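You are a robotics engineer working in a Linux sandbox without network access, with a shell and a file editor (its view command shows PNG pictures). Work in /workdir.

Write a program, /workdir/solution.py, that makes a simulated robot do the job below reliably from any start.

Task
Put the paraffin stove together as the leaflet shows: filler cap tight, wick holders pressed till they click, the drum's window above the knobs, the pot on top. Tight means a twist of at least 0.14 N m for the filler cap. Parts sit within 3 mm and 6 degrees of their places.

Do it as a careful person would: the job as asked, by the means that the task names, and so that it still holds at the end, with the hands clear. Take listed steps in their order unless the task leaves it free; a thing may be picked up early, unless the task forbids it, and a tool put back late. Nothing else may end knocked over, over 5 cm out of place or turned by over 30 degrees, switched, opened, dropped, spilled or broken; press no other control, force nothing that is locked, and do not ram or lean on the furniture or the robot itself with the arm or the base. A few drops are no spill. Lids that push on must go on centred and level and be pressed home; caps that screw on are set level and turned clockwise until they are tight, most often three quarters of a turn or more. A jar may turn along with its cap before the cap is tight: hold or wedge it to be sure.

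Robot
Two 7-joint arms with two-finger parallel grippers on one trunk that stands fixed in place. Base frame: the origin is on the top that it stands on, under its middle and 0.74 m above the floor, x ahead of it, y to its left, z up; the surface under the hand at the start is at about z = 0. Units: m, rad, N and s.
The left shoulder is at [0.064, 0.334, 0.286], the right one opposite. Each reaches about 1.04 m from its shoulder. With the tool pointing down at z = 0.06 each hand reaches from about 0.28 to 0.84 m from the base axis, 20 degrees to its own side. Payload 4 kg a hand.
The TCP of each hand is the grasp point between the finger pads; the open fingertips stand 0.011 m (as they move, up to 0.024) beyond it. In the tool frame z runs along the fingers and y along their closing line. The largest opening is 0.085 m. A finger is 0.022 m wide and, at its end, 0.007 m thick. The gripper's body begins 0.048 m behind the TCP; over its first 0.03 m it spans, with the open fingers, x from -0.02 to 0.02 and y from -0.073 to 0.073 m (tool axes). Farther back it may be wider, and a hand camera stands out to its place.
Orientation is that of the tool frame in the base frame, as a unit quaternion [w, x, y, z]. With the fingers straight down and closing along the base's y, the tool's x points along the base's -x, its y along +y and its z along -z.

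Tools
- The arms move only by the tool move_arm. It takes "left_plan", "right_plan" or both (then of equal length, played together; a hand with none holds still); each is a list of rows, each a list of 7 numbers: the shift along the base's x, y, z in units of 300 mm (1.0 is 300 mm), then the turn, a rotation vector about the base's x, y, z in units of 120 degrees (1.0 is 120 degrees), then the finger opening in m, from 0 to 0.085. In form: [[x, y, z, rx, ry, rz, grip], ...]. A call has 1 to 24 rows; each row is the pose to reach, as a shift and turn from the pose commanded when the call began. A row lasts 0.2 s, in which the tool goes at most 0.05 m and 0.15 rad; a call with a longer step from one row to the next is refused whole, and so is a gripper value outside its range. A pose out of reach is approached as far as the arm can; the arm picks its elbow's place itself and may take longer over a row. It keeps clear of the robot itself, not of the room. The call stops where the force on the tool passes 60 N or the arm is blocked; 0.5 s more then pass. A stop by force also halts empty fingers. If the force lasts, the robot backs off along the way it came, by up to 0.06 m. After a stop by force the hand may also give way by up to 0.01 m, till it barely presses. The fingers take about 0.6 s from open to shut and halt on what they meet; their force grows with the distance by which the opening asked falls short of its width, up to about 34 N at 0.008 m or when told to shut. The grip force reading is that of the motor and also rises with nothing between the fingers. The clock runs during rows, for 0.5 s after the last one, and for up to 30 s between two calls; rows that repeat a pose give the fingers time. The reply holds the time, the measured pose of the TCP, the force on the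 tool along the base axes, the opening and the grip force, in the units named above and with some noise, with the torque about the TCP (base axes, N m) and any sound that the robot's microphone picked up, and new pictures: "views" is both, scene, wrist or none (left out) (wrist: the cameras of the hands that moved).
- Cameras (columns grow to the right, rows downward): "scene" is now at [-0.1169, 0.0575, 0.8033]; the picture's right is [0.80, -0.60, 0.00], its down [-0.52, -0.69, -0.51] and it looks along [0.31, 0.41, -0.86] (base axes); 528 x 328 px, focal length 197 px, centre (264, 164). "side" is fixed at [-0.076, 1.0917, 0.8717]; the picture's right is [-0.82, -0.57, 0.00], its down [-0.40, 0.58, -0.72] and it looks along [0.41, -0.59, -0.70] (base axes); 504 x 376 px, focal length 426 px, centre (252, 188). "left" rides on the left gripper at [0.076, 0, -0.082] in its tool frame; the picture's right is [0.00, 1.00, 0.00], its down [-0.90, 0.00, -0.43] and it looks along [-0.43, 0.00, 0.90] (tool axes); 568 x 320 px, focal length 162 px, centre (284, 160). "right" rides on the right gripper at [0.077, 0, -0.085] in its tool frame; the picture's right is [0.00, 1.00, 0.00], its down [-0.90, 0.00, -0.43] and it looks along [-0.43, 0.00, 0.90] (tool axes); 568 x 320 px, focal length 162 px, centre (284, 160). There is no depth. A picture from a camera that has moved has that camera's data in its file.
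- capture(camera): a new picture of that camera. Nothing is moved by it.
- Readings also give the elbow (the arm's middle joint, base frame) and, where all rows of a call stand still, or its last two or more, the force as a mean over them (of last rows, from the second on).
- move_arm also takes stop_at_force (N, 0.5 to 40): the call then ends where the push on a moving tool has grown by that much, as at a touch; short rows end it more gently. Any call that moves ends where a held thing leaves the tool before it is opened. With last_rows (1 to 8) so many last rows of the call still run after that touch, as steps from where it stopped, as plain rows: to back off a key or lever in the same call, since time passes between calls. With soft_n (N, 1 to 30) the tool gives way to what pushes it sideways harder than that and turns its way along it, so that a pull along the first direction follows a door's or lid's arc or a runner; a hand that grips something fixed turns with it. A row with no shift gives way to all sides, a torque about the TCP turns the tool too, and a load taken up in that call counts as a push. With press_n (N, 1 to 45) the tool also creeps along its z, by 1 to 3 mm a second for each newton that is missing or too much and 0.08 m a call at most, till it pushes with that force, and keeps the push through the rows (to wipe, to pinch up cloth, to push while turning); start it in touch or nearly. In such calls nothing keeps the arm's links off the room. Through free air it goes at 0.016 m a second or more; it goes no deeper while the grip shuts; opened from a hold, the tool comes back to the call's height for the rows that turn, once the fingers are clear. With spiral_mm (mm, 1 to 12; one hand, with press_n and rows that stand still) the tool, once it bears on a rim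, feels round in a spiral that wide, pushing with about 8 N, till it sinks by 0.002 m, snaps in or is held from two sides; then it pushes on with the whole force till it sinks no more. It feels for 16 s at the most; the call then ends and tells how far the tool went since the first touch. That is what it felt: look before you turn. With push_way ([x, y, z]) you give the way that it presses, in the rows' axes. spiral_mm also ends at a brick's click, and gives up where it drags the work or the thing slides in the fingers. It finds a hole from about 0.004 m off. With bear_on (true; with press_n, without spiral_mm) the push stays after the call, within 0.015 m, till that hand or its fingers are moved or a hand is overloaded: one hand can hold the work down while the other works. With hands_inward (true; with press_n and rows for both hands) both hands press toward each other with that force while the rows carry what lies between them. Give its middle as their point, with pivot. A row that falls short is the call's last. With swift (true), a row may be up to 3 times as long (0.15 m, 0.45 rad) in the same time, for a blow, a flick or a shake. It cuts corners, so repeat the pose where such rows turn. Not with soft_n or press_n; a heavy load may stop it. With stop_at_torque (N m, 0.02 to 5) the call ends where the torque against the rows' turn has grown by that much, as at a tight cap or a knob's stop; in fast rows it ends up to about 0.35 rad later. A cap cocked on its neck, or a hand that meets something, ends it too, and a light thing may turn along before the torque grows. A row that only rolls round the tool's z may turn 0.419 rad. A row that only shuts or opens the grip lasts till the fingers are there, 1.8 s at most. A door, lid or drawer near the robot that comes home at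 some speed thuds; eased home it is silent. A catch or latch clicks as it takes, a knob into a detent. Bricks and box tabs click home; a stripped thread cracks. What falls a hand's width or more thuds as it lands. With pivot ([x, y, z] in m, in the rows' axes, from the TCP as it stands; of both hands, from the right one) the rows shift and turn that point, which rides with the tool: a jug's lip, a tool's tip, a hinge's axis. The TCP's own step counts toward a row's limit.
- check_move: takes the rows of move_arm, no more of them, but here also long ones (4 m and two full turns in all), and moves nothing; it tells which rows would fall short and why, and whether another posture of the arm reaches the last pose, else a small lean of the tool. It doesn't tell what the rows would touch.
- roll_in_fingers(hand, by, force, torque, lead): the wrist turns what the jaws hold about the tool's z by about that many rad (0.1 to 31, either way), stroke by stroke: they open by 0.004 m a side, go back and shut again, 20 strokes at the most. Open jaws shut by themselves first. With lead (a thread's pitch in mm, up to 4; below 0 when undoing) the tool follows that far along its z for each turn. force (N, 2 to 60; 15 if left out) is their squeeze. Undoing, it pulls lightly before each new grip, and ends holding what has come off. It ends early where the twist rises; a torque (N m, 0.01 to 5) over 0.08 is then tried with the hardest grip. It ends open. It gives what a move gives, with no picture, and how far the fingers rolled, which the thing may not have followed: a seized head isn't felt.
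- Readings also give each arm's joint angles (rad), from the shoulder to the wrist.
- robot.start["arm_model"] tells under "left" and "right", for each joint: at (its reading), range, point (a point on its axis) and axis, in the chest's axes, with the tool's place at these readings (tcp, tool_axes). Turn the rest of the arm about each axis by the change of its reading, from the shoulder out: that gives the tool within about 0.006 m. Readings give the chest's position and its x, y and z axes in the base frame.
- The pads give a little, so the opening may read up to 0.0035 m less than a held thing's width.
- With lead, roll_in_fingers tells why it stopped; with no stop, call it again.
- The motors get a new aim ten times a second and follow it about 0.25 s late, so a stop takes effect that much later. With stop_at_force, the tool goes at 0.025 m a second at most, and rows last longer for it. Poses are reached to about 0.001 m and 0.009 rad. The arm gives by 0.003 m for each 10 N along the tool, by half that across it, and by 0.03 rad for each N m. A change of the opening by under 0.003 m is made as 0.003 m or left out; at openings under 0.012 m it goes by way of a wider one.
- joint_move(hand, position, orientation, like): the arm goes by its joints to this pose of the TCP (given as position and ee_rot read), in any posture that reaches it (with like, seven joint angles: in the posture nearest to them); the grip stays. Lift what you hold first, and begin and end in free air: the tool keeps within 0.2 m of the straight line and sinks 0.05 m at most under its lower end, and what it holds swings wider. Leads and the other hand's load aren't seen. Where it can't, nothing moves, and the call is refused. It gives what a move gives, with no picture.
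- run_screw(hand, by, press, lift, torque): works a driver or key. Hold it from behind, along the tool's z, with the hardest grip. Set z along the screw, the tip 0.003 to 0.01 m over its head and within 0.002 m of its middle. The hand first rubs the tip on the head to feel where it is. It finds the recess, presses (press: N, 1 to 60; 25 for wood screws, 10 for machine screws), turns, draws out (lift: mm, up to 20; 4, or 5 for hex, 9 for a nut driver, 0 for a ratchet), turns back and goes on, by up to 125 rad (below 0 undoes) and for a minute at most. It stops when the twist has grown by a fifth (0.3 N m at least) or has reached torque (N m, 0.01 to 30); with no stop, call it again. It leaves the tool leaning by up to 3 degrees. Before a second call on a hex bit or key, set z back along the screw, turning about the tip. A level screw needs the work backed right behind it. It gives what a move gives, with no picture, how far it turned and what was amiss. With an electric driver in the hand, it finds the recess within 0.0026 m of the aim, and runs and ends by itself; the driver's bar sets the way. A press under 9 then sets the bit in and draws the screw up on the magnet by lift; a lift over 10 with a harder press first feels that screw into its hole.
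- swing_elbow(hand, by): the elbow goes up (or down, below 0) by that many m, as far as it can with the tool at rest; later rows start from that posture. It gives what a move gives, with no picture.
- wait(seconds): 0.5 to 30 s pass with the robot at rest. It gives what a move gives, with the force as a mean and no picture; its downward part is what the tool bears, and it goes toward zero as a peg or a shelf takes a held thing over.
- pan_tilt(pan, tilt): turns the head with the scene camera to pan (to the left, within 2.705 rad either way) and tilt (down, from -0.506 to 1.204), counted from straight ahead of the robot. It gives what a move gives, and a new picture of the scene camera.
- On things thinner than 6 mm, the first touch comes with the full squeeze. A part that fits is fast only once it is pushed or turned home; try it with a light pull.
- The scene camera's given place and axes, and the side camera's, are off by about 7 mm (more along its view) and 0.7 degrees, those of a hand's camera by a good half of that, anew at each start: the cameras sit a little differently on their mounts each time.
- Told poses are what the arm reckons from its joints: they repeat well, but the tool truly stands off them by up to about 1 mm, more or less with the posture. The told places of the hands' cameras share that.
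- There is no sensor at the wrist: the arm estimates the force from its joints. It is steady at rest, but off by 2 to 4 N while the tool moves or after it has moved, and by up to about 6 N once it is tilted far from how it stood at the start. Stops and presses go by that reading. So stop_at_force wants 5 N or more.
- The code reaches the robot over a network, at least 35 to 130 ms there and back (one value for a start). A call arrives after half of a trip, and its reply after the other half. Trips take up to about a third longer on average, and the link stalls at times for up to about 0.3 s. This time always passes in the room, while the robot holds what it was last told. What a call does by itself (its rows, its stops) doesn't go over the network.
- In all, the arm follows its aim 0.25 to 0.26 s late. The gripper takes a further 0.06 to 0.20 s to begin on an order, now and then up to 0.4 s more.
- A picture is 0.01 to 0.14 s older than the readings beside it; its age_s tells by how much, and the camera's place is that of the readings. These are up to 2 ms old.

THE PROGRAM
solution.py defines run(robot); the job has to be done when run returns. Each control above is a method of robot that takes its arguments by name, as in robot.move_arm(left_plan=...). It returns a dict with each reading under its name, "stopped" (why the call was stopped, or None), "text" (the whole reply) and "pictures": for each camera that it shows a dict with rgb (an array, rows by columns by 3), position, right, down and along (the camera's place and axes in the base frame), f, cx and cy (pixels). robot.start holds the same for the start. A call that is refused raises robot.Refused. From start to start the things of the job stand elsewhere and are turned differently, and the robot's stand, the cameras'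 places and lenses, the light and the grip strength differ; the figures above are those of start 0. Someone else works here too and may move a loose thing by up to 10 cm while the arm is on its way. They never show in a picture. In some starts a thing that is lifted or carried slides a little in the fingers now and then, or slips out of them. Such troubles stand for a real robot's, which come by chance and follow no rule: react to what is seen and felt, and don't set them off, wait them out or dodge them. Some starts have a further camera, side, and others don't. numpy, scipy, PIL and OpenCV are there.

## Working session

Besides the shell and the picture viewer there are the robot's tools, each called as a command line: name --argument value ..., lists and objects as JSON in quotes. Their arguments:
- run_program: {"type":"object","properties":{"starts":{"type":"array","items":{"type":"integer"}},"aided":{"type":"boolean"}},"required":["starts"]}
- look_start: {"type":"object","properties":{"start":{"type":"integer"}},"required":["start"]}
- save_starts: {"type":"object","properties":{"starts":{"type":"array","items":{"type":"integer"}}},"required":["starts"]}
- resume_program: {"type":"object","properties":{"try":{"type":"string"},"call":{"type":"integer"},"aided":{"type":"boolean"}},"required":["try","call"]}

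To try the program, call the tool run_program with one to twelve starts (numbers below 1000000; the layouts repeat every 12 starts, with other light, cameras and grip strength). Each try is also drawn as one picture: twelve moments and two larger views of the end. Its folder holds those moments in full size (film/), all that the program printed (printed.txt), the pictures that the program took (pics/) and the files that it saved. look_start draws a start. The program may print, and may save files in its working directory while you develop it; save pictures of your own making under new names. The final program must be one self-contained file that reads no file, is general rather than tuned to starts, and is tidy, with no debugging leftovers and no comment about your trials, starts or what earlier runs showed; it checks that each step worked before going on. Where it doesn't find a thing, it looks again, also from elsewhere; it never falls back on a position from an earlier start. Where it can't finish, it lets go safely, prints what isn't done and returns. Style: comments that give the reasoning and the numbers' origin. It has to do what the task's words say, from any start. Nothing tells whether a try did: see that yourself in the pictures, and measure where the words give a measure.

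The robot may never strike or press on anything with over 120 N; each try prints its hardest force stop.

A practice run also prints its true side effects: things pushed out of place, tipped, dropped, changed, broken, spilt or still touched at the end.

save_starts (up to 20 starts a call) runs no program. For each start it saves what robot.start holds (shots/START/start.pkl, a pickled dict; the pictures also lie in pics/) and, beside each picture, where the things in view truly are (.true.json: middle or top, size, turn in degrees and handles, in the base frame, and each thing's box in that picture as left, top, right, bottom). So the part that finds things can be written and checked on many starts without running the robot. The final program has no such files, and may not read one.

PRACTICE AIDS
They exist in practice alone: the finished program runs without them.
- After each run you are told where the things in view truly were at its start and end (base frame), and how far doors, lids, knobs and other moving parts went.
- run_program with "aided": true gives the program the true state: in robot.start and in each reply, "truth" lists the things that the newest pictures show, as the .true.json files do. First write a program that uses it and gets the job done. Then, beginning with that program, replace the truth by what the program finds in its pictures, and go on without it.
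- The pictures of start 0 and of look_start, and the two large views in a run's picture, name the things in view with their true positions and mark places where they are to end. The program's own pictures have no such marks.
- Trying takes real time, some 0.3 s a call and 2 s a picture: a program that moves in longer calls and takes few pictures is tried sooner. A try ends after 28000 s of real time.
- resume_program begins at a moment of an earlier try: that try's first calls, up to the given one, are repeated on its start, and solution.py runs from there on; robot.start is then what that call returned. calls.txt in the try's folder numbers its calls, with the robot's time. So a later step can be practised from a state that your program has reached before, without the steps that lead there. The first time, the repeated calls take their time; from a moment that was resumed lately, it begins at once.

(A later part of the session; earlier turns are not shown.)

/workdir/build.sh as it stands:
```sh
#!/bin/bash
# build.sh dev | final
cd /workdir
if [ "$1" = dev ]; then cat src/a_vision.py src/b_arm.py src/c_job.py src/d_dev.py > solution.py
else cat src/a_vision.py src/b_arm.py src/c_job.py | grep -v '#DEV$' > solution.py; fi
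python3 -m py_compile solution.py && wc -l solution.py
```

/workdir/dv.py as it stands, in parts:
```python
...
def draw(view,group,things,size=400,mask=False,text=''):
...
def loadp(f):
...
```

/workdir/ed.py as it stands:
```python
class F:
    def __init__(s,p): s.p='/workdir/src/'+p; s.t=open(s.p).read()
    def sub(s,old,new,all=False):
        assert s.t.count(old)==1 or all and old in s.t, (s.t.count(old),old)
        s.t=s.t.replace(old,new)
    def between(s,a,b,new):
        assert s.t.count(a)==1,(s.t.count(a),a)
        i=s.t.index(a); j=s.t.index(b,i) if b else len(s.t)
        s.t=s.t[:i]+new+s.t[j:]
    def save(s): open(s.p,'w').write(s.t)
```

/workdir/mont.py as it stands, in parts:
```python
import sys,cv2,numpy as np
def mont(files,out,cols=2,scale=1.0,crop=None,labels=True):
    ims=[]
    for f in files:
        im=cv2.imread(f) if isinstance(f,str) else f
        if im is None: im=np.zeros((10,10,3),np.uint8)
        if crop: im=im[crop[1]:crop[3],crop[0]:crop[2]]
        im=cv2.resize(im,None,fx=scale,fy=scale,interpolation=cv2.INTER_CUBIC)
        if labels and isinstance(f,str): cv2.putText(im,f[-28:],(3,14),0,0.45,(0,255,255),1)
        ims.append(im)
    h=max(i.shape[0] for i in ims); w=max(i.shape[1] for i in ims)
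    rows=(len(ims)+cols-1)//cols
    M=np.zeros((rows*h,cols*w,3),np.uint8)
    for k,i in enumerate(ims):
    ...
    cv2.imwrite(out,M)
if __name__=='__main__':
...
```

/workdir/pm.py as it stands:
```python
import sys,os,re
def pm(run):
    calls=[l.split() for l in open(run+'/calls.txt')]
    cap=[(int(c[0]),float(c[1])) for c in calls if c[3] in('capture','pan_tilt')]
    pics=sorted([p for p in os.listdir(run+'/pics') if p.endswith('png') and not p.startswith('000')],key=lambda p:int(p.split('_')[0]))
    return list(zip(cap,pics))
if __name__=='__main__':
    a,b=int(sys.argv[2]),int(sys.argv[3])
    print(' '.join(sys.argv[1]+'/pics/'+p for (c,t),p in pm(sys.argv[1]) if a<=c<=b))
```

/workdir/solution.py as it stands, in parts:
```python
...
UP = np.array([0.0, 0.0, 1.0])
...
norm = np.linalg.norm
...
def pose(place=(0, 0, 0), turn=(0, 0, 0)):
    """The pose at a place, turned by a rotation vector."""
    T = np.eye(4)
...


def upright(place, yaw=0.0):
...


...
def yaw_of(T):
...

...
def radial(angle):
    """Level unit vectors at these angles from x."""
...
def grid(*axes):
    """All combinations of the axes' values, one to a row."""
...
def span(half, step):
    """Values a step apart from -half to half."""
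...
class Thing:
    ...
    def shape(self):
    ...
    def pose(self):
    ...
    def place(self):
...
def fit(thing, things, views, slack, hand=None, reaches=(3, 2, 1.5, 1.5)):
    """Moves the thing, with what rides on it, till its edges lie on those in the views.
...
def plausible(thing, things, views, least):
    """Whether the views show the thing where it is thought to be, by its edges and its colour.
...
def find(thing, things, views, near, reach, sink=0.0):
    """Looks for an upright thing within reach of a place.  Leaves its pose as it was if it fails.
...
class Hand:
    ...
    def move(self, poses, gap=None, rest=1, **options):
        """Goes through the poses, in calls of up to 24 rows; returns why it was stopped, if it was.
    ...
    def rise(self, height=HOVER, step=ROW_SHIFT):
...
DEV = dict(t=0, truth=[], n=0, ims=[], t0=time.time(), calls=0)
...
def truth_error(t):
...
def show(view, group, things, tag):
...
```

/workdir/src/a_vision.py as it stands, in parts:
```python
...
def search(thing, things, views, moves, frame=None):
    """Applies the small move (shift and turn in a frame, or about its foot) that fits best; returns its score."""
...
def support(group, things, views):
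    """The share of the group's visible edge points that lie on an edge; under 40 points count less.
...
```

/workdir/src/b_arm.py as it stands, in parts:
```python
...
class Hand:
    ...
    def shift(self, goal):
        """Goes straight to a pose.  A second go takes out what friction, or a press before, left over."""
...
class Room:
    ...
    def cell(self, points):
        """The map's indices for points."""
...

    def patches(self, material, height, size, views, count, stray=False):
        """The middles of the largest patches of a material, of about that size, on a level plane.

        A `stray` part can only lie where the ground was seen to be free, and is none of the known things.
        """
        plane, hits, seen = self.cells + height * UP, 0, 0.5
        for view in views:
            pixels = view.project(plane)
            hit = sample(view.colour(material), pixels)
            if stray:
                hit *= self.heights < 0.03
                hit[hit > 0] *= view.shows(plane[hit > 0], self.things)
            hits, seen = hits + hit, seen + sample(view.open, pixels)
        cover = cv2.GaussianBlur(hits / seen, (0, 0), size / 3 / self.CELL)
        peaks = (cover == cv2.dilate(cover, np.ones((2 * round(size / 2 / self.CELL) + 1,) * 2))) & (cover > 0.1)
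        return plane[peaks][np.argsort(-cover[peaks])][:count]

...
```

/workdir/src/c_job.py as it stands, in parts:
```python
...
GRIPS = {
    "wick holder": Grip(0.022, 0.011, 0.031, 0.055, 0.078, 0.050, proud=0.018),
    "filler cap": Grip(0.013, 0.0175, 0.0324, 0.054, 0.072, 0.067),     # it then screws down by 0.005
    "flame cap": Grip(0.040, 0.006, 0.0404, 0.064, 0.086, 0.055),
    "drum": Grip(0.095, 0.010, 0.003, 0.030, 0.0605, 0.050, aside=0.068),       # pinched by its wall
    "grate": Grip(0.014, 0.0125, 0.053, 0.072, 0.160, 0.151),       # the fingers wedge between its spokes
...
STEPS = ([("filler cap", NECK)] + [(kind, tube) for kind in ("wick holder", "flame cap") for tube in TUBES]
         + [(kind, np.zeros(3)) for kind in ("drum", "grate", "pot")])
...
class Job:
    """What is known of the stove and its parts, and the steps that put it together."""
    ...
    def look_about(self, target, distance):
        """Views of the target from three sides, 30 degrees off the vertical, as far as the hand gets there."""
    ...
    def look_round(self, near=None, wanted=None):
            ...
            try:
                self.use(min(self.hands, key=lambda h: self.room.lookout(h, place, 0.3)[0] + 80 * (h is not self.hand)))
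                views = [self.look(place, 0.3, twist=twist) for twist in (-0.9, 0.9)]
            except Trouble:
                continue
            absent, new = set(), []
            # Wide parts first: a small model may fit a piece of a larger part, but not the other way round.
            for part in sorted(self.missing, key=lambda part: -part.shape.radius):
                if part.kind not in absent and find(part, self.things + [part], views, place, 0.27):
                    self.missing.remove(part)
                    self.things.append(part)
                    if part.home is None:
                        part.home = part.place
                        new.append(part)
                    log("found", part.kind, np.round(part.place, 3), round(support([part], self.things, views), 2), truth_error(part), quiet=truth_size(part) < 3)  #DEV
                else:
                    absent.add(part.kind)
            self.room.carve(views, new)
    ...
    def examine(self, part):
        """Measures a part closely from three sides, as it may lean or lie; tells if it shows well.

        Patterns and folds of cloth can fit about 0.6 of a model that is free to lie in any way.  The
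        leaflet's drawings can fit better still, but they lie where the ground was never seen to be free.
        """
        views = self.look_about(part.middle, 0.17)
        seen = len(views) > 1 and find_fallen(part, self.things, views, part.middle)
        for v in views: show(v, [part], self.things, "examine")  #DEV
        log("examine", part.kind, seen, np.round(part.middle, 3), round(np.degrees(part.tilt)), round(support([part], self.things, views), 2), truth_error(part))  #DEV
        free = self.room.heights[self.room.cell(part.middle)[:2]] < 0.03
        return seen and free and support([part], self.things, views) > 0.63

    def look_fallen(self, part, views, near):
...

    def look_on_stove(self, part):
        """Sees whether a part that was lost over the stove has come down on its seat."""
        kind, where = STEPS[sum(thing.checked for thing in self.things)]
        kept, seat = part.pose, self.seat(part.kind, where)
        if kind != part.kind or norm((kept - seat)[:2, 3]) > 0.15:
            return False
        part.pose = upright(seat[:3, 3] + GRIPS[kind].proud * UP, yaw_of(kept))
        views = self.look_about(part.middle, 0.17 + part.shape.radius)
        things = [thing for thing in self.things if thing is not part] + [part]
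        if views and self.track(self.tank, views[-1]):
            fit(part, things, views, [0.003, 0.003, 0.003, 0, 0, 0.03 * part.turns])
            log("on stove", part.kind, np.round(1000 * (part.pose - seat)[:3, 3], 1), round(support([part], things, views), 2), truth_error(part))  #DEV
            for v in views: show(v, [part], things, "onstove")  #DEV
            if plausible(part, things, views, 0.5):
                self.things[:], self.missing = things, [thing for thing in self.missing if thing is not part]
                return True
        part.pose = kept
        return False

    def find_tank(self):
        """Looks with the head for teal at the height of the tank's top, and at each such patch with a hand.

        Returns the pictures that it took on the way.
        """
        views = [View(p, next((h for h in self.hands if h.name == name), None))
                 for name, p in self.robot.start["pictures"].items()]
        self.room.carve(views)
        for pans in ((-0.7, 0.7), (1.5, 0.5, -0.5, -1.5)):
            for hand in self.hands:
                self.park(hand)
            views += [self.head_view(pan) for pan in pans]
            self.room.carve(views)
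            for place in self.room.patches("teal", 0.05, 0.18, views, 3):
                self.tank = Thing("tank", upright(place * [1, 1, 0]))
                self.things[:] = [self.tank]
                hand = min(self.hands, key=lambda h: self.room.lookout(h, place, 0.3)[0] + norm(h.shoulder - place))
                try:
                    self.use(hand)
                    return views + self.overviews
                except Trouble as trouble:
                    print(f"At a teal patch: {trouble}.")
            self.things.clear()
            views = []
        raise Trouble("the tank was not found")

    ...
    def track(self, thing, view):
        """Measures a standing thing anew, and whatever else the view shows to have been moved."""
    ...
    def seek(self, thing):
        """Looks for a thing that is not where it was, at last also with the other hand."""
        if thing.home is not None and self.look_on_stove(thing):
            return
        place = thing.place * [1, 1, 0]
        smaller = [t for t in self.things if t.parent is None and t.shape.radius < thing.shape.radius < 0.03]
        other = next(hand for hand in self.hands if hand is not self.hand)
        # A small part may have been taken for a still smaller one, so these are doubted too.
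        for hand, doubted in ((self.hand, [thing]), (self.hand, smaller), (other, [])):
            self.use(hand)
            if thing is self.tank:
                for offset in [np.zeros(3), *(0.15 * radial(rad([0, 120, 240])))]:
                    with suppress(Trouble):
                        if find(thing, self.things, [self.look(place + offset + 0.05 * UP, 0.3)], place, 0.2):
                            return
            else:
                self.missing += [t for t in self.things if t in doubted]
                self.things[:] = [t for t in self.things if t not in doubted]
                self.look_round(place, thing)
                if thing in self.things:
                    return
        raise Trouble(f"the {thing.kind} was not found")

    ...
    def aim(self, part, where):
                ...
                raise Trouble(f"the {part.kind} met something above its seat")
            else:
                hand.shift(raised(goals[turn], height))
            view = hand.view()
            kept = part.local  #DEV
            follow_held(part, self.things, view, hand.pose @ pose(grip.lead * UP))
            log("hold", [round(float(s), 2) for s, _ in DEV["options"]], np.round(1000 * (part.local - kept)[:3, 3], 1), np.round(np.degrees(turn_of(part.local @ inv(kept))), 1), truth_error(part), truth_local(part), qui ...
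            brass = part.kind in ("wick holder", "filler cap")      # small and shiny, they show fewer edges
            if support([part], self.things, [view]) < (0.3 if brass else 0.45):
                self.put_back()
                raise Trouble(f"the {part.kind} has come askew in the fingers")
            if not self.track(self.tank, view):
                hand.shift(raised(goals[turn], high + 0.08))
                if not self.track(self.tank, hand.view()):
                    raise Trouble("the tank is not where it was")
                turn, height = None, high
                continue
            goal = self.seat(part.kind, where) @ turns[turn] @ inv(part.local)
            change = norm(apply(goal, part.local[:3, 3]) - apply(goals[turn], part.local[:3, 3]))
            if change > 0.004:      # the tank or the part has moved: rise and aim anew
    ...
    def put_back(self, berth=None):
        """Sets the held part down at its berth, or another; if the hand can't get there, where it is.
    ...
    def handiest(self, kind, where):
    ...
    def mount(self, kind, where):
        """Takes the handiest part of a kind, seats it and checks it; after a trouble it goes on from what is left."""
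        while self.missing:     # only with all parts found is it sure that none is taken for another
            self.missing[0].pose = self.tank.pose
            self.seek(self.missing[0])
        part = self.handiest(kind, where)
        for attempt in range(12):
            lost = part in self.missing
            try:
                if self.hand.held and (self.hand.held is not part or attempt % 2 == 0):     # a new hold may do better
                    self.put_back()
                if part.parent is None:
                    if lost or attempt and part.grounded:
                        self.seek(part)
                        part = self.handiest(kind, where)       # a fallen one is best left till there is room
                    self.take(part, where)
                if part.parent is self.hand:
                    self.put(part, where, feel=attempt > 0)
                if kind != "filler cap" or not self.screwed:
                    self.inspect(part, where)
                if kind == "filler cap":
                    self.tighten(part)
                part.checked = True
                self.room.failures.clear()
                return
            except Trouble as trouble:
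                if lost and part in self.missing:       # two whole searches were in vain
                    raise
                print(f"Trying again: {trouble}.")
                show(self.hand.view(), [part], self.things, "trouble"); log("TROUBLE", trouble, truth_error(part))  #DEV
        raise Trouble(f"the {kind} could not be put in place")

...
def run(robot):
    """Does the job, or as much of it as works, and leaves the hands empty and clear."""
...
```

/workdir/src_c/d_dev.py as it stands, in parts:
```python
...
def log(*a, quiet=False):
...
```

View /tmp/m.png

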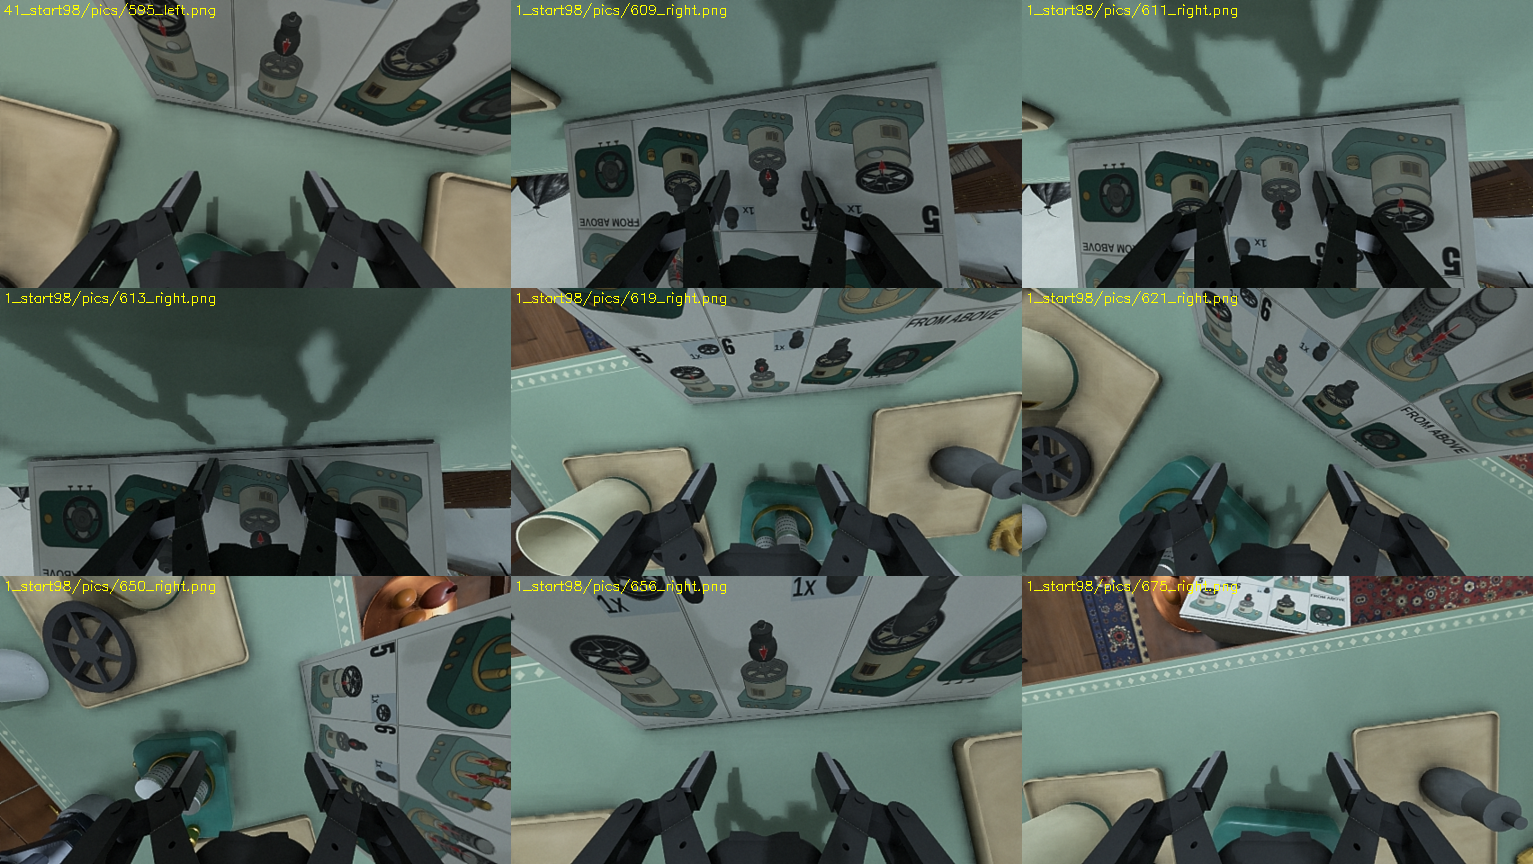

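```bash
cd /workdir; python3 - <<'E'
from dv import *
import subprocess
ps=subprocess.run('python3 pm.py runs/044_start9 219 225',shell=True,capture_output=True,text=True).stdout.split()
print(ps)
v,things=loadp('runs/044_start9/o/047_tank.pkl'); p=[t for t in things if isinstance(t.parent,H)][0]
ims=[draw(v,[p],things,380,text='%.2f'%support([p],things,[v]))]
for f in ps:
    ims.append(cv2.resize(cv2.imread(f)[90:230,214:354],(380,380),interpolation=cv2.INTER_CUBIC))
cv2.imwrite('/tmp/m2.png',np.hstack(ims))
E
grep -h " hold " runs/0[234]*/log.txt | wc -l; python3 - <<'E'
import glob,re,numpy as np
S={}
for f in glob.glob('/workdir/runs/0[234]*/log.txt'):
    kind=None
    for l in open(f):
        m=re.search(r' plan (\D+?) (left|right)',l)
        if m: kind=m.group(1)
        m=re.search(r' hold \[([^\]]*)\]',l)
        if m:
            o=[float(x) for x in m.group(1).split(',')]; d=[-0.12,0,0.03,0.15]
            i=int(np.argmax(o)); S.setdefault(kind,[]).append(o[i]+d[i])
for k,v in S.items(): print(k,len(v),np.round(np.sort(v)[:8],2),np.round(np.median(v),2))
E
```

```text
['runs/044_start9/pics/257_left.png', 'runs/044_start9/pics/261_left.png']
1522
filler cap 185 [0.42 0.45 0.47 0.49 0.5  0.51 0.51 0.52] 0.68
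wick holder 431 [0.29 0.33 0.34 0.35 0.36 0.38 0.38 0.39] 0.64
flame cap 412 [0.53 0.54 0.55 0.61 0.62 0.64 0.64 0.65] 0.86
drum 172 [0.7  0.7  0.71 0.73 0.75 0.75 0.76 0.76] 0.89
grate 176 [0.09 0.1  0.32 0.56 0.62 0.65 0.65 0.65] 0.78
pot 146 [0.53 0.56 0.57 0.62 0.65 0.69 0.69 0.7 ] 0.81
```

View /tmp/m2.png

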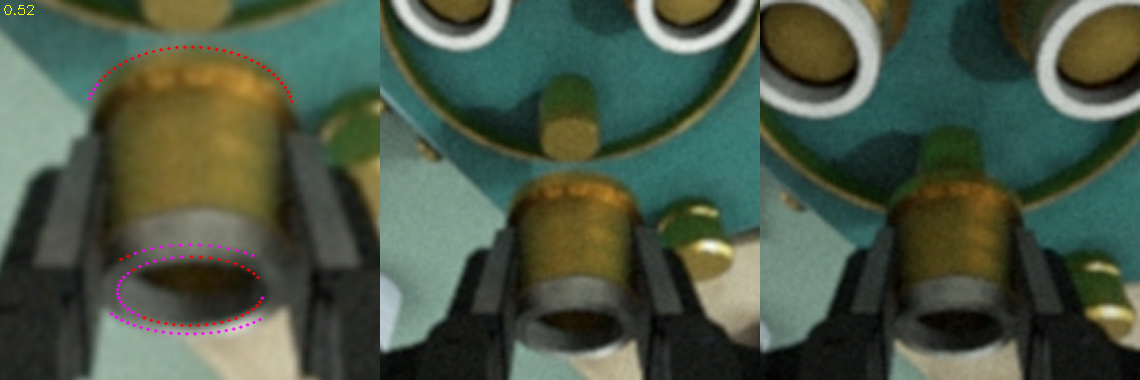

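```bash
cd /workdir; python3 - <<'E'
from ed import F
f=F('c_job.py')
f.between('    def look_on_stove(self, part):','    def find_tank(self):','''    def look_on_stove(self, part):
        """Sees whether a part that was lost near the stove has come down on its seat, maybe cocked on a rim.

        There it has a support of 0.6 or more, and an empty seat gives under 0.4.
        """
        kind, where = STEPS[sum(thing.checked for thing in self.things)]
        kept, seat = part.pose, self.seat(kind, where)
        if kind != part.kind or norm((kept - seat)[:2, 3]) > 0.15:
            return False
        part.pose = upright(seat[:3, 3] + GRIPS[kind].proud * UP, yaw_of(kept))
        views = self.look_about(part.middle, 0.17 + part.shape.radius)
        things = [thing for thing in self.things if thing is not part] + [part]
        if views and self.track(self.tank, views[-1]):
            search(part, things, views, grid(*[span(0.014, 0.001)] * 2, [0], [0], [0], [0]))
            fit(part, things, views, [0.004] * 3 + [0.05, 0.05, 0.03 * part.turns], reaches=(6, 4, 3, 2, 1.5, 1.5))
            log("on stove", part.kind, np.round(1000 * (part.pose - seat)[:3, 3], 1), round(support([part], things, views), 2), truth_error(part))  #DEV
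            for v in views: show(v, [part], things, "onstove")  #DEV
            if plausible(part, things, views, 0.5):
                self.things[:], self.missing = things, [thing for thing in self.missing if thing is not part]
                return True
        part.pose = kept
        return False

''')
f.sub('''            if support([part], self.things, [view]) < (0.3 if brass else 0.45):
                self.put_back()
''','''            if support([part], self.things, [view]) < (0.3 if brass else 0.45):
                self.room.failures.append((hand.name, goals[turn]))     # it may only be the hand's shadow
                self.put_back()
''')
f.sub('''        """Looks for a thing that is not where it was, at last also with the other hand."""
''','''        """Looks for a thing that is not where it was: on the stove, round about, and at last with the other hand."""
''')
f.save()
E
cat > x_gone.py <<'E'

# the first flame cap (or holder) is dropped on its seat and the look on the stove is switched off: a search in vain
ONLY = ("wick holder", "flame cap")
_fh = follow_held
def follow_held(part, things, view, pads):
    _fh(part, things, view, pads)
    hand, grip = part.parent, GRIPS[part.kind]
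    if part.kind == "flame cap" and sum(t.checked for t in things) == 5 and part.place[2] < grip.entry + 0.012:
        hand.held = None
        hand.grip(grip.width + 0.014)
        hand.move([hand.pose], rest=3)
        hand.rise(0.03)
        log("DROP")
        hand.held = part
        hand.grip(0.0)
Job.look_on_stove = lambda job, part: False
E
./build.sh dev; cat x_gone.py >> solution.py; python3 -m py_compile solution.py
```

```text
2113 solution.py
```

run_program --starts '[98,0]' --aided true

```text
start 98: the program ran to its end; ended at 6403 s after 2098 calls; force stops 0; side effects: none; picture: runs/045_start98/film.png
truly, at the start (base frame, m): stove tank middle [0.266, 0.004, 0.039], turned -106.0 degrees; flame cap middle [0.273, -0.226, 0.034], turned -92.0 degrees; flame cap middle [0.27, -0.295, 0.034], turned -92.0 degrees; flame cap middle [0.268, -0.365, 0.034], turned -92.0 degrees; stove drum middle [0.378, 0.405, 0.061], turned -44.0 degrees; pot grate middle [0.232, 0.313, 0.017], turned -94.0 degrees; stone dizi pot middle [0.369, -0.341, 0.06], turned -92.0 degrees; wick holder middle [0.198, -0.223, 0.024], turned -92.0 degrees; wick holder middle [0.195, -0.293, 0.024], turned -92.0 degrees; wick holder middle [0.193, -0.362, 0.024], turned -92.0 degrees; filler cap middle [0.226, -0.421, 0.017], turned -92.0 degrees; stove leaflet middle [0.629, -0.036, 0.133], turned -90.0 degrees; right stove tray middle [0.325, -0.321, 0.007], turned -92.0 degrees
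truly, at the end (base frame, m): stove tank middle [0.266, 0.004, 0.039], turned -106.0 degrees; flame cap middle [0.274, 0.069, 0.083], turned -78.0 degrees; flame cap middle [0.318, 0.023, 0.083], turned -72.0 degrees; flame cap middle [0.256, 0.007, 0.083], turned -132.0 degrees; stove drum middle [0.378, 0.405, 0.061], turned -44.0 degrees; pot grate middle [0.232, 0.313, 0.017], turned -94.0 degrees; stone dizi pot middle [0.384, -0.337, 0.06], turned -93.0 degrees; wick holder middle [0.318, 0.023, 0.068], turned -138.0 degrees; wick holder middle [0.274, 0.069, 0.068], turned -112.0 degrees; wick holder middle [0.256, 0.008, 0.068], turned 88.0 degrees; filler cap middle [0.24, -0.416, 0.017], turned -93.0 degrees; yellow t-shirt middle [0.151, -0.609, 0.033], its own corners (two of the hem, then the upper outer ends) [[0.087, -0.604, 0.001], [0.125, -0.614, 0.001], [0.176, -0.702, 0.001], [0.101, -0.53, 0.001]], the middle of its top edge [0.248, -0.625, 0.002], 22% lying open
Trying again: the flame cap slipped out of the fingers.
Trying again: neither hand can get at the flame cap.
Trying again: neither hand can get at the flame cap.
Trying again: neither hand can get at the flame cap.
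Trying again: neither hand can get at the flame cap.
Trying again: neither hand can get at the flame cap.
Trying again: neither hand can get at the flame cap.
Trying again: neither hand can get at the flame cap.
Trying again: the flame cap was not found.
Trying again: neither hand can get at the flame cap.
Trying again: neither hand can get at the flame cap.
Trying again: neither hand can get at the flame cap.
Stopped: the flame cap could not be put in place. Not done: flame cap, flame cap, drum, grate, pot

start 0: the program ran to its end; ended at 15568 s after 5475 calls; force stops 0; side effects: none; picture: runs/045_start0/film.png
truly, at the start (base frame, m): stove tank middle [0.342, 0.464, 0.039], turned -102.0 degrees; flame cap middle [0.311, 0.225, 0.034], turned -93.0 degrees; flame cap middle [0.307, 0.156, 0.034], turned -93.0 degrees; flame cap middle [0.303, 0.086, 0.034], turned -93.0 degrees; stove drum middle [0.426, 0.844, 0.061], turned -38.0 degrees; pot grate middle [0.291, 0.737, 0.017], turned -88.0 degrees; stone dizi pot middle [0.405, 0.108, 0.06], turned -93.0 degrees; wick holder middle [0.236, 0.229, 0.024], turned -93.0 degrees; wick holder middle [0.232, 0.16, 0.024], turned -93.0 degrees; wick holder middle [0.229, 0.09, 0.024], turned -93.0 degrees; filler cap middle [0.26, 0.031, 0.017], turned -93.0 degrees; right stove tray middle [0.361, 0.129, 0.007], turned -93.0 degrees; yellow t-shirt middle [0.201, -0.159, 0.033], its own corners (two of the hem, then the upper outer ends) [[0.137, -0.154, 0.001], [0.175, -0.164, 0.001], [0.226, -0.252, 0.001], [0.151, -0.08, 0.001]], the middle of its top edge [0.298, -0.175, 0.002], 22% lying open; stove leaflet middle [0.662, 0.355, 0.133], turned -89.0 degrees
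truly, at the end (base frame, m): stove tank middle [0.342, 0.464, 0.039], turned -102.0 degrees; flame cap middle [0.331, 0.467, 0.083], turned -42.0 degrees; flame cap middle [0.345, 0.529, 0.083], turned -25.0 degrees; flame cap middle [0.392, 0.487, 0.083], turned -25.0 degrees; stove drum middle [0.426, 0.844, 0.061], turned -38.0 degrees; pot grate middle [0.291, 0.737, 0.017], turned -88.0 degrees; stone dizi pot middle [0.405, 0.108, 0.06], turned -93.0 degrees; wick holder middle [0.331, 0.467, 0.068], turned -57.0 degrees; wick holder middle [0.392, 0.487, 0.068], turned -65.0 degrees; wick holder middle [0.345, 0.53, 0.068], turned -2.0 degrees; filler cap middle [0.26, 0.031, 0.017], turned -93.0 degrees; left stove tray middle [0.38, 0.79, 0.007], turned -88.0 degrees; folded red t-shirt middle [0.151, -0.54, 0.01], turned -91.0 degrees
Trying again: the flame cap slipped out of the fingers.
Trying again: neither hand can get at the flame cap.
Trying again: neither hand can get at the flame cap.
Trying again: neither hand can get at the flame cap.
Trying again: neither hand can get at the flame cap.
Trying again: neither hand can get at the flame cap.
Trying again: the flame cap was not found.
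Trying again: neither hand can get at the flame cap.
Trying again: the flame cap was not found.
Trying again: the fingers shut to 0.0000 m, which is not the flame cap's width.
Trying again: the flame cap was not found.
Trying again: the right hand did not get where it was sent (the arm fell short).
Stopped: the flame cap could not be put in place. Not done: flame cap, flame cap, drum, grate, pot
```

```bash
cd /workdir; for s in 98 0; do echo == $s; f=runs/045_start$s/log.txt; grep -c "examine flame" $f; grep -B3 -E "TROUBLE" $f | grep -E "TROUBLE" | cut -c1-120; grep -E "examine flame cap True|found flame" $f | awk '{print}' | sed -E 's/ +/ /g' | awk -F'] ' '{split($2,a," "); if (a[2]>0.63 || $0 ~ /found/) print}' | cut -c1-90 | tail -n +4 | head -40; tail -1 $f; done; python3 mont.py /tmp/m.png 2 0.9 $(ls runs/045_start98/film/11_*) $(ls runs/045_start0/film/11_*)
```

```text
== 98
207
  294.3 c173 TROUBLE the flame cap slipped out of the fingers T[ -1.4   0.3 -55.8]
 1507.0 c566 TROUBLE neither hand can get at the flame cap T[ 360.3 -309.6  -55.8]
 2140.1 c754 TROUBLE neither hand can get at the flame cap T[ 527.3 -478.5  -49.9]
 2269.6 c801 TROUBLE neither hand can get at the flame cap T[ 624.5 -435.7  -49.9]
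 2382.0 c844 TROUBLE neither hand can get at the flame cap T[ 606.1 -438.8  -49.9]
 3488.1 c1213 TROUBLE neither hand can get at the flame cap T[ 590.6 -439.4  -49.9]
 3670.8 c1272 TROUBLE neither hand can get at the flame cap T[ 365.2 -296.9  -63.8]
 3713.2 c1279 TROUBLE neither hand can get at the flame cap T[ 599.3 -454.4  -49.9]
 5006.7 c1687 TROUBLE the flame cap was not found T[-217.4 -321.9  -64.8]
 5956.4 c1973 TROUBLE neither hand can get at the flame cap T[-627.4 -349.1  -49.9]
 6156.1 c2035 TROUBLE neither hand can get at the flame cap T[ 360.5 -308.5  -55.8]
 6359.2 c2095 TROUBLE neither hand can get at the flame cap T[ 375.8 -507.9  -46.3]
 467.8 c239 examine flame cap True [0.568 0.02 0.026] 109 0.67 T[250.3 -3.2 -56.7]
 1167.0 c463 examine flame cap True [0.568 0.02 0.029] 110 0.69 T[249.5 -3. -54.4]
 1507.0 c565 found flame cap [ 0.678 -0.287 0. ] 0.62 T[ 360.3 -309.6 -55.8]
 1731.8 c638 examine flame cap True [ 0.704 -0.365 0.024] 90 0.72 T[ 386.5 -388. -59. ]
 2140.1 c753 found flame cap [ 0.845 -0.456 0.006] 0.52 T[ 527.3 -478.5 -49.9]
 2269.6 c800 found flame cap [ 0.942 -0.413 0.006] 0.52 T[ 624.5 -435.7 -49.9]
 2382.0 c843 found flame cap [ 0.924 -0.416 0.006] 0.52 T[ 606.1 -438.8 -49.9]
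 3488.1 c1212 found flame cap [ 0.909 -0.416 0.006] 0.64 T[ 590.6 -439.4 -49.9]
 3670.8 c1271 examine flame cap True [ 0.683 -0.274 0.019] 93 0.67 T[ 365.2 -296.9 -63.8]
 3713.2 c1278 found flame cap [ 0.917 -0.431 0.006] 0.55 T[ 599.3 -454.4 -49.9]
 5956.4 c1972 found flame cap [-0.371 -0.342 0.006] 0.66 T[-627.4 -349.1 -49.9]
 6156.1 c2034 found flame cap [ 0.678 -0.286 0. ] 0.66 T[ 360.5 -308.5 -55.8]
 6359.2 c2094 examine flame cap True [ 0.694 -0.485 0.037] 48 0.64 T[ 375.8 -507.9 -46.3]
 6402.6 c2098 END real 5982 s, cpu 2927 s
== 0
455
  279.5 c167 TROUBLE the flame cap slipped out of the fingers T[ -0.1  -0.4 -55.8]
 2178.1 c806 TROUBLE neither hand can get at the flame cap T[-399.7  128.2  -55.8]
 2528.1 c922 TROUBLE neither hand can get at the flame cap T[ 330.6 -380.2  -52.5]
 2772.9 c1001 TROUBLE neither hand can get at the flame cap T[ 427.8 -213.8  -55.8]
 3570.7 c1303 TROUBLE neither hand can get at the flame cap T[ 497.7 -173.2  -49.9]
 5074.2 c1828 TROUBLE neither hand can get at the flame cap T[496.4 -70.6 -49.9]
 6905.3 c2501 TROUBLE the flame cap was not found T[-253.8 -308.9  -43.4]
 9139.9 c3219 TROUBLE neither hand can get at the flame cap T[453.1 -23.4 -49.9]
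 12433.0 c4464 TROUBLE the flame cap was not found T[-246.2 -317.2  -39.2]
 12705.3 c4556 TROUBLE the fingers shut to 0.0000 m, which is not the flame cap's width T[-359.4 -316.9  -50.8]
 14426.2 c5121 TROUBLE the flame cap was not found T[-268.  -261.6  -55.9]
 15553.2 c5471 TROUBLE the right hand did not get where it was sent (the arm fell short) T[-391.7 -266.3  -48.5]
 2260.5 c828 examine flame cap True [0.588 0.412 0.028] 90 0.65 T[196.3 -75.2 -55.4]
 2422.5 c884 found flame cap [-0.007 0.225 0. ] 0.7 T[-338.3 -242.5 -55.8]
 2528.1 c921 examine flame cap True [0.723 0.107 0.031] 71 0.66 T[ 330.6 -380.2 -52.5]
 2581.2 c934 examine flame cap True [0.763 0.043 0.02 ] 83 0.64 T[ 370.9 -444. -62.8]
 2772.9 c1000 found flame cap [0.82 0.273 0. ] 0.62 T[ 427.8 -213.8 -55.8]
 3370.9 c1230 examine flame cap True [0.583 0.38 0.024] 94 0.7 T[ 191.3 -106.5 -58.5]
 3527.7 c1286 examine flame cap True [0.59 0.411 0.026] 97 0.73 T[198.1 -75.9 -57.4]
 3570.7 c1302 found flame cap [0.89 0.314 0.006] 0.52 T[ 497.7 -173.2 -49.9]
 3666.9 c1338 examine flame cap True [0.591 0.411 0.02 ] 95 0.67 T[198.9 -76.3 -62.7]
 3851.8 c1395 examine flame cap True [0.593 0.333 0.018] 94 0.7 T[ 200.6 -153.7 -64.9]
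 4038.7 c1462 examine flame cap True [0.592 0.332 0.024] 93 0.65 T[ 200. -154.9 -58.6]
 5074.2 c1827 found flame cap [0.888 0.416 0.006] 0.53 T[496.4 -70.6 -49.9]
 5513.8 c1988 examine flame cap True [0.593 0.274 0.024] 94 0.65 T[ 200.6 -213.3 -58.9]
 5538.9 c1995 examine flame cap True [0.591 0.414 0.022] 95 0.66 T[198.8 -72.7 -60.9]
 6509.1 c2358 examine flame cap True [0.585 0.426 0.024] 90 0.67 T[192.7 -61. -58.6]
 6756.3 c2444 examine flame cap True [0.586 0.278 0.021] 88 0.7 T[ 194.1 -208.9 -62.4]
 8231.7 c2929 examine flame cap True [0.586 0.278 0.021] 87 0.67 T[ 194.2 -208.9 -62.2]
 8263.8 c2940 examine flame cap True [0.591 0.411 0.023] 95 0.66 T[199. -76.3 -60.5]
 9139.9 c3218 found flame cap [0.845 0.464 0.006] 0.69 T[453.1 -23.4 -49.9]
 9835.2 c3483 found flame cap [0.503 0.633 0.006] 0.54 T[110.6 145.5 -49.9]
 10190.9 c3622 examine flame cap True [0.591 0.411 0.019] 95 0.64 T[199.1 -76.1 -63.8]
 12671.4 c4544 examine flame cap True [-0.028 0.15 0.032] 46 0.7 T[-359.4 -316.9 -50.8]
 14254.7 c5064 examine flame cap True [0.586 0.28 0.024] 88 0.68 T[ 193.7 -206.5 -59.2]
 15516.8 c5468 examine flame cap True [-0.061 0.201 0.035] 108 0.66 T[-391.7 -266.3 -48.5]
 15567.8 c5475 END real 13371 s, cpu 6559 s
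```

View /tmp/m.png

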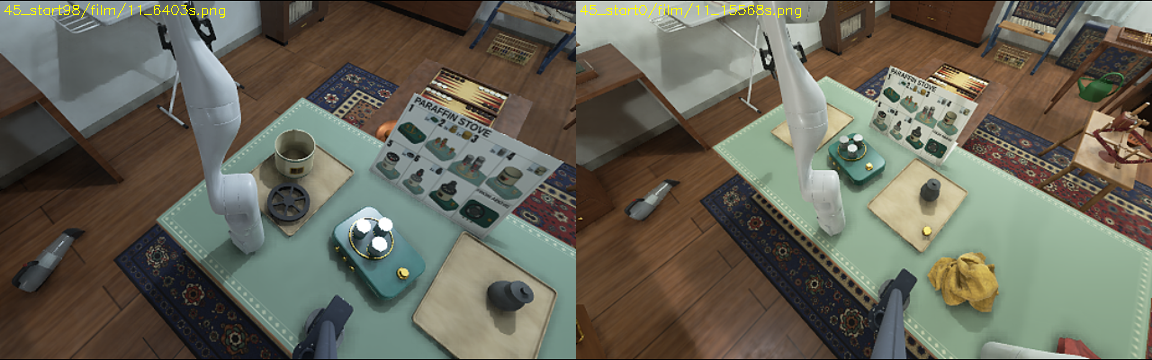

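```bash
cd /workdir; python3 - <<'E'
from ed import F
f=F('b_arm.py')
f.sub('''    def patches(self, material''','''    def free(self, points):
        """Whether the ground under points was ever seen to be free; only there can a part have got to."""
        return self.heights[self.cell(points)[:2]] < 0.03

    def patches(self, material''')
f.sub("A `stray` part can only lie where the ground was seen to be free, and is none of the known things.","A `stray` part lies on free ground, and is none of the known things.")
f.sub("hit *= self.heights < 0.03","hit *= self.free(plane)")
f.save()
f=F('c_job.py')
f.sub('''        free = self.room.heights[self.room.cell(part.middle)[:2]] < 0.03
        return seen and free and support([part], self.things, views) > 0.63
''','''        return seen and self.room.free(part.middle) and support([part], self.things, views) > 0.63
''')
f.sub('''                if part.kind not in absent and find(part, self.things + [part], views, place, 0.27):
''','''                if (part.kind not in absent and find(part, self.things + [part], views, place, 0.27)
                        and (part.home is None or self.room.free(part.place))):
''')
f.sub('''        part = self.handiest(kind, where)
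        for attempt in range(12):
            lost = part in self.missing
''','''        part, began = self.handiest(kind, where), self.hand.reply["time"]
        for attempt in range(12):
''')
f.sub("if lost or attempt and part.grounded:","if part in self.missing or attempt and part.grounded:")
f.sub('''                if lost and part in self.missing:       # two whole searches were in vain
''','''                if self.hand.reply["time"] > began + 3600:      # time enough to have searched the whole table
''')
f.save()
E
cat > x_cock.py <<'E'

# the drum is let fall from over the stove, a little off, three times; the filler cap once from just over its neck
_fh = follow_held
LEFT = [0.004, 0.006, 0.003]
def follow_held(part, things, view, pads):
    _fh(part, things, view, pads)
    hand, grip = part.parent, GRIPS[part.kind]
    if part.kind == "drum" and LEFT and part.place[2] > grip.entry + 0.012:
        d = LEFT.pop()
        hand.shift(pose(d * radial(1000 * d)) @ hand.pose)
        hand.held = None
        hand.grip(grip.width + 0.014)
        hand.move([hand.pose], rest=3)
        log("DROP")
        hand.held = part
        hand.grip(0.0)
_survey = Job.survey
def survey(job):
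    _survey(job)
    STEPS[:] = STEPS[7:8]
Job.survey = survey
_lr = Job.look_round
def lr(job, near=None, wanted=None):
    if wanted is not None:
        log("TABLE SEARCH"); raise KeyboardInterrupt
    _lr(job, near, wanted)
Job.look_round = lr
_run = run
def run(robot):
    try: _run(robot)
    except KeyboardInterrupt: pass
E
./build.sh dev; cat x_cock.py >> solution.py; python3 -m py_compile solution.py
```

```text
2116 solution.py
```

run_program --starts '[1,2,4,6]' --aided true

```text
start 1: the program ran to its end; ended at 261 s after 140 calls; force stops 0; side effects: none; picture: runs/046_start1/film.png
truly, at the start (base frame, m): stove tank middle [0.307, 0.464, 0.039], turned -95.0 degrees; flame cap middle [0.301, 0.219, 0.034], turned -89.0 degrees; flame cap middle [0.302, 0.149, 0.034], turned -89.0 degrees; flame cap middle [0.303, 0.079, 0.034], turned -89.0 degrees; stove drum middle [0.392, 0.842, 0.061], turned -33.0 degrees; pot grate middle [0.268, 0.723, 0.017], turned -83.0 degrees; stone dizi pot middle [0.403, 0.108, 0.06], turned -89.0 degrees; wick holder middle [0.226, 0.218, 0.024], turned -89.0 degrees; wick holder middle [0.227, 0.148, 0.024], turned -89.0 degrees; wick holder middle [0.228, 0.078, 0.024], turned -89.0 degrees; filler cap middle [0.264, 0.021, 0.017], turned -89.0 degrees; stove leaflet middle [0.66, 0.4, 0.133], turned -91.0 degrees; right stove tray middle [0.358, 0.126, 0.007], turned -89.0 degrees; left stove tray middle [0.351, 0.785, 0.007], turned -83.0 degrees; yellow t-shirt middle [0.201, -0.159, 0.033], its own corners (two of the hem, then the upper outer ends) [[0.137, -0.154, 0.001], [0.175, -0.164, 0.001], [0.226, -0.252, 0.001], [0.151, -0.08, 0.001]], the middle of its top edge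 [0.298, -0.175, 0.002], 22% lying open
truly, at the end (base frame, m): stove tank middle [0.307, 0.464, 0.039], turned -95.0 degrees; flame cap middle [0.301, 0.219, 0.034], turned -89.0 degrees; flame cap middle [0.302, 0.149, 0.034], turned -89.0 degrees; flame cap middle [0.303, 0.079, 0.034], turned -89.0 degrees; stove drum middle [0.317, 0.496, 0.105], turned -96.0 degrees; pot grate middle [0.268, 0.723, 0.017], turned -83.0 degrees; stone dizi pot middle [0.403, 0.108, 0.06], turned -89.0 degrees; wick holder middle [0.226, 0.218, 0.024], turned -89.0 degrees; wick holder middle [0.227, 0.148, 0.024], turned -89.0 degrees; wick holder middle [0.228, 0.078, 0.024], turned -89.0 degrees; filler cap middle [0.264, 0.021, 0.017], turned -89.0 degrees; left stove tray middle [0.351, 0.785, 0.007], turned -83.0 degrees; folded red t-shirt middle [0.151, -0.54, 0.01], turned -91.0 degrees
Trying again: the drum slipped out of the fingers.
Trying again: the drum slipped out of the fingers.
Trying again: the drum slipped out of the fingers.
The stove is together.

start 2: the program ran to its end; ended at 157 s after 73 calls; force stops 0; side effects: none; picture: runs/046_start2/film.png
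truly, at the start (base frame, m): stove tank middle [0.266, 0.004, 0.039], turned -106.0 degrees; flame cap middle [0.273, -0.226, 0.034], turned -92.0 degrees; flame cap middle [0.27, -0.295, 0.034], turned -92.0 degrees; flame cap middle [0.268, -0.365, 0.034], turned -92.0 degrees; stove drum middle [0.378, 0.405, 0.061], turned -44.0 degrees; pot grate middle [0.232, 0.313, 0.017], turned -94.0 degrees; stone dizi pot middle [0.369, -0.341, 0.06], turned -92.0 degrees; wick holder middle [0.198, -0.223, 0.024], turned -92.0 degrees; wick holder middle [0.196, -0.293, 0.024], turned -92.0 degrees; wick holder middle [0.193, -0.362, 0.024], turned -92.0 degrees; filler cap middle [0.226, -0.421, 0.017], turned -92.0 degrees; stove leaflet middle [0.629, -0.036, 0.133], turned -90.0 degrees; right stove tray middle [0.325, -0.32, 0.007], turned -92.0 degrees; yellow t-shirt middle [0.152, -0.609, 0.033], its own corners (two of the hem, then the upper outer ends) [[0.087, -0.604, 0.001], [0.125, -0.613, 0.001], [0.176, -0.702, 0.001], [0.102, -0.53, 0.001]], the middle of its top edge [0.248, -0.625, 0.002], 22% lying open
truly, at the end (base frame, m): stove tank middle [0.266, 0.004, 0.039], turned -106.0 degrees; flame cap middle [0.273, -0.226, 0.034], turned -92.0 degrees; flame cap middle [0.27, -0.295, 0.034], turned -92.0 degrees; flame cap middle [0.268, -0.365, 0.034], turned -92.0 degrees; stove drum middle [0.258, 0.032, 0.112], turned -105.0 degrees; pot grate middle [0.232, 0.313, 0.017], turned -94.0 degrees; stone dizi pot middle [0.369, -0.341, 0.06], turned -92.0 degrees; wick holder middle [0.198, -0.223, 0.024], turned -92.0 degrees; wick holder middle [0.196, -0.293, 0.024], turned -92.0 degrees; wick holder middle [0.193, -0.362, 0.024], turned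 -92.0 degrees; filler cap middle [0.226, -0.421, 0.017], turned -92.0 degrees; yellow t-shirt middle [0.152, -0.609, 0.033], its own corners (two of the hem, then the upper outer ends) [[0.087, -0.604, 0.001], [0.125, -0.613, 0.001], [0.176, -0.702, 0.001], [0.102, -0.53, 0.001]], the middle of its top edge [0.248, -0.625, 0.002], 22% lying open; stove leaflet middle [0.629, -0.036, 0.133], turned -90.0 degrees; left stove tray middle [0.326, 0.357, 0.007], turned -94.0 degrees
Trying again: the drum slipped out of the fingers.

start 4: the program ran to its end; ended at 206 s after 107 calls; force stops 0; side effects: none; picture: runs/046_start4/film.png
truly, at the start (base frame, m): stove tank middle [0.51, 0.004, 0.039], turned 169.0 degrees; flame cap middle [0.294, 0.035, 0.034], turned -179.0 degrees; flame cap middle [0.224, 0.034, 0.034], turned -179.0 degrees; flame cap middle [0.155, 0.032, 0.034], turned -179.0 degrees; stove drum middle [0.884, -0.12, 0.061], turned -143.0 degrees; pot grate middle [0.814, 0.038, 0.017], turned 167.0 degrees; stone dizi pot middle [0.185, -0.067, 0.06], turned -179.0 degrees; wick holder middle [0.293, 0.11, 0.024], turned -179.0 degrees; wick holder middle [0.223, 0.108, 0.024], turned -179.0 degrees; wick holder middle [0.153, 0.107, 0.024], turned -179.0 degrees; filler cap middle [0.096, 0.071, 0.017], turned -179.0 degrees; stove leaflet middle [0.41, -0.328, 0.133], turned -180.0 degrees; right stove tray middle [0.202, -0.022, 0.007], turned -179.0 degrees
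truly, at the end (base frame, m): stove tank middle [0.51, 0.004, 0.039], turned 169.0 degrees; flame cap middle [0.294, 0.035, 0.034], turned -179.0 degrees; flame cap middle [0.224, 0.034, 0.034], turned -179.0 degrees; flame cap middle [0.155, 0.032, 0.034], turned -179.0 degrees; stove drum middle [0.554, -0.025, 0.113], turned 175.0 degrees; pot grate middle [0.814, 0.038, 0.017], turned 167.0 degrees; stone dizi pot middle [0.185, -0.067, 0.06], turned -179.0 degrees; wick holder middle [0.293, 0.11, 0.024], turned -179.0 degrees; wick holder middle [0.223, 0.108, 0.024], turned -179.0 degrees; wick holder middle [0.153, 0.107, 0.024], turned -179.0 degrees; filler cap middle [0.096, 0.071, 0.017], turned -179.0 degrees; stove leaflet middle [0.41, -0.328, 0.133], turned -180.0 degrees; left stove tray middle [0.844, -0.062, 0.007], turned 167.0 degrees; right stove tray middle [0.202, -0.022, 0.007], turned -179.0 degrees
Trying again: the drum slipped out of the fingers.
Trying again: the drum slipped out of the fingers.

start 6: the program ran to its end; ended at 174 s after 88 calls; force stops 0; side effects: none; picture: runs/046_start6/film.png
truly, at the start (base frame, m): stove tank middle [0.301, 0.457, 0.039], turned -80.0 degrees; flame cap middle [0.307, 0.218, 0.034], turned -87.0 degrees; flame cap middle [0.311, 0.148, 0.034], turned -87.0 degrees; flame cap middle [0.314, 0.078, 0.034], turned -87.0 degrees; stove drum middle [0.453, 0.824, 0.061], turned -43.0 degrees; pot grate middle [0.311, 0.727, 0.017], turned -93.0 degrees; stone dizi pot middle [0.413, 0.111, 0.06], turned -87.0 degrees; wick holder middle [0.232, 0.214, 0.024], turned -87.0 degrees; wick holder middle [0.236, 0.144, 0.024], turned -87.0 degrees; wick holder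 middle [0.239, 0.075, 0.024], turned -87.0 degrees; filler cap middle [0.277, 0.019, 0.017], turned -87.0 degrees; left stove tray middle [0.403, 0.774, 0.007], turned -93.0 degrees; right stove tray middle [0.367, 0.128, 0.007], turned -87.0 degrees; stove leaflet middle [0.666, 0.396, 0.133], turned -91.0 degrees; yellow t-shirt middle [0.201, -0.159, 0.033], its own corners (two of the hem, then the upper outer ends) [[0.137, -0.154, 0.001], [0.175, -0.164, 0.001], [0.226, -0.252, 0.001], [0.151, -0.08, 0.001]], the middle of its top edge [0.298, -0.175, 0.002], 22% lying open
truly, at the end (base frame, m): stove tank middle [0.301, 0.457, 0.039], turned -80.0 degrees; flame cap middle [0.307, 0.218, 0.034], turned -87.0 degrees; flame cap middle [0.311, 0.148, 0.034], turned -87.0 degrees; flame cap middle [0.314, 0.078, 0.034], turned -87.0 degrees; stove drum middle [0.322, 0.497, 0.112], turned -90.0 degrees; pot grate middle [0.311, 0.727, 0.017], turned -93.0 degrees; stone dizi pot middle [0.413, 0.111, 0.06], turned -87.0 degrees; wick holder middle [0.232, 0.214, 0.024], turned -87.0 degrees; wick holder middle [0.236, 0.144, 0.024], turned -87.0 degrees; wick holder middle [0.239, 0.075, 0.024], turned -87.0 degrees; filler cap middle [0.277, 0.019, 0.017], turned -87.0 degrees; left stove tray middle [0.403, 0.774, 0.007], turned -93.0 degrees; stove leaflet middle [0.666, 0.396, 0.133], turned -91.0 degrees; folded red t-shirt middle [0.151, -0.54, 0.01], turned -91.0 degrees
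Trying again: the drum slipped out of the fingers.
Trying again: the drum slipped out of the fingers.
```

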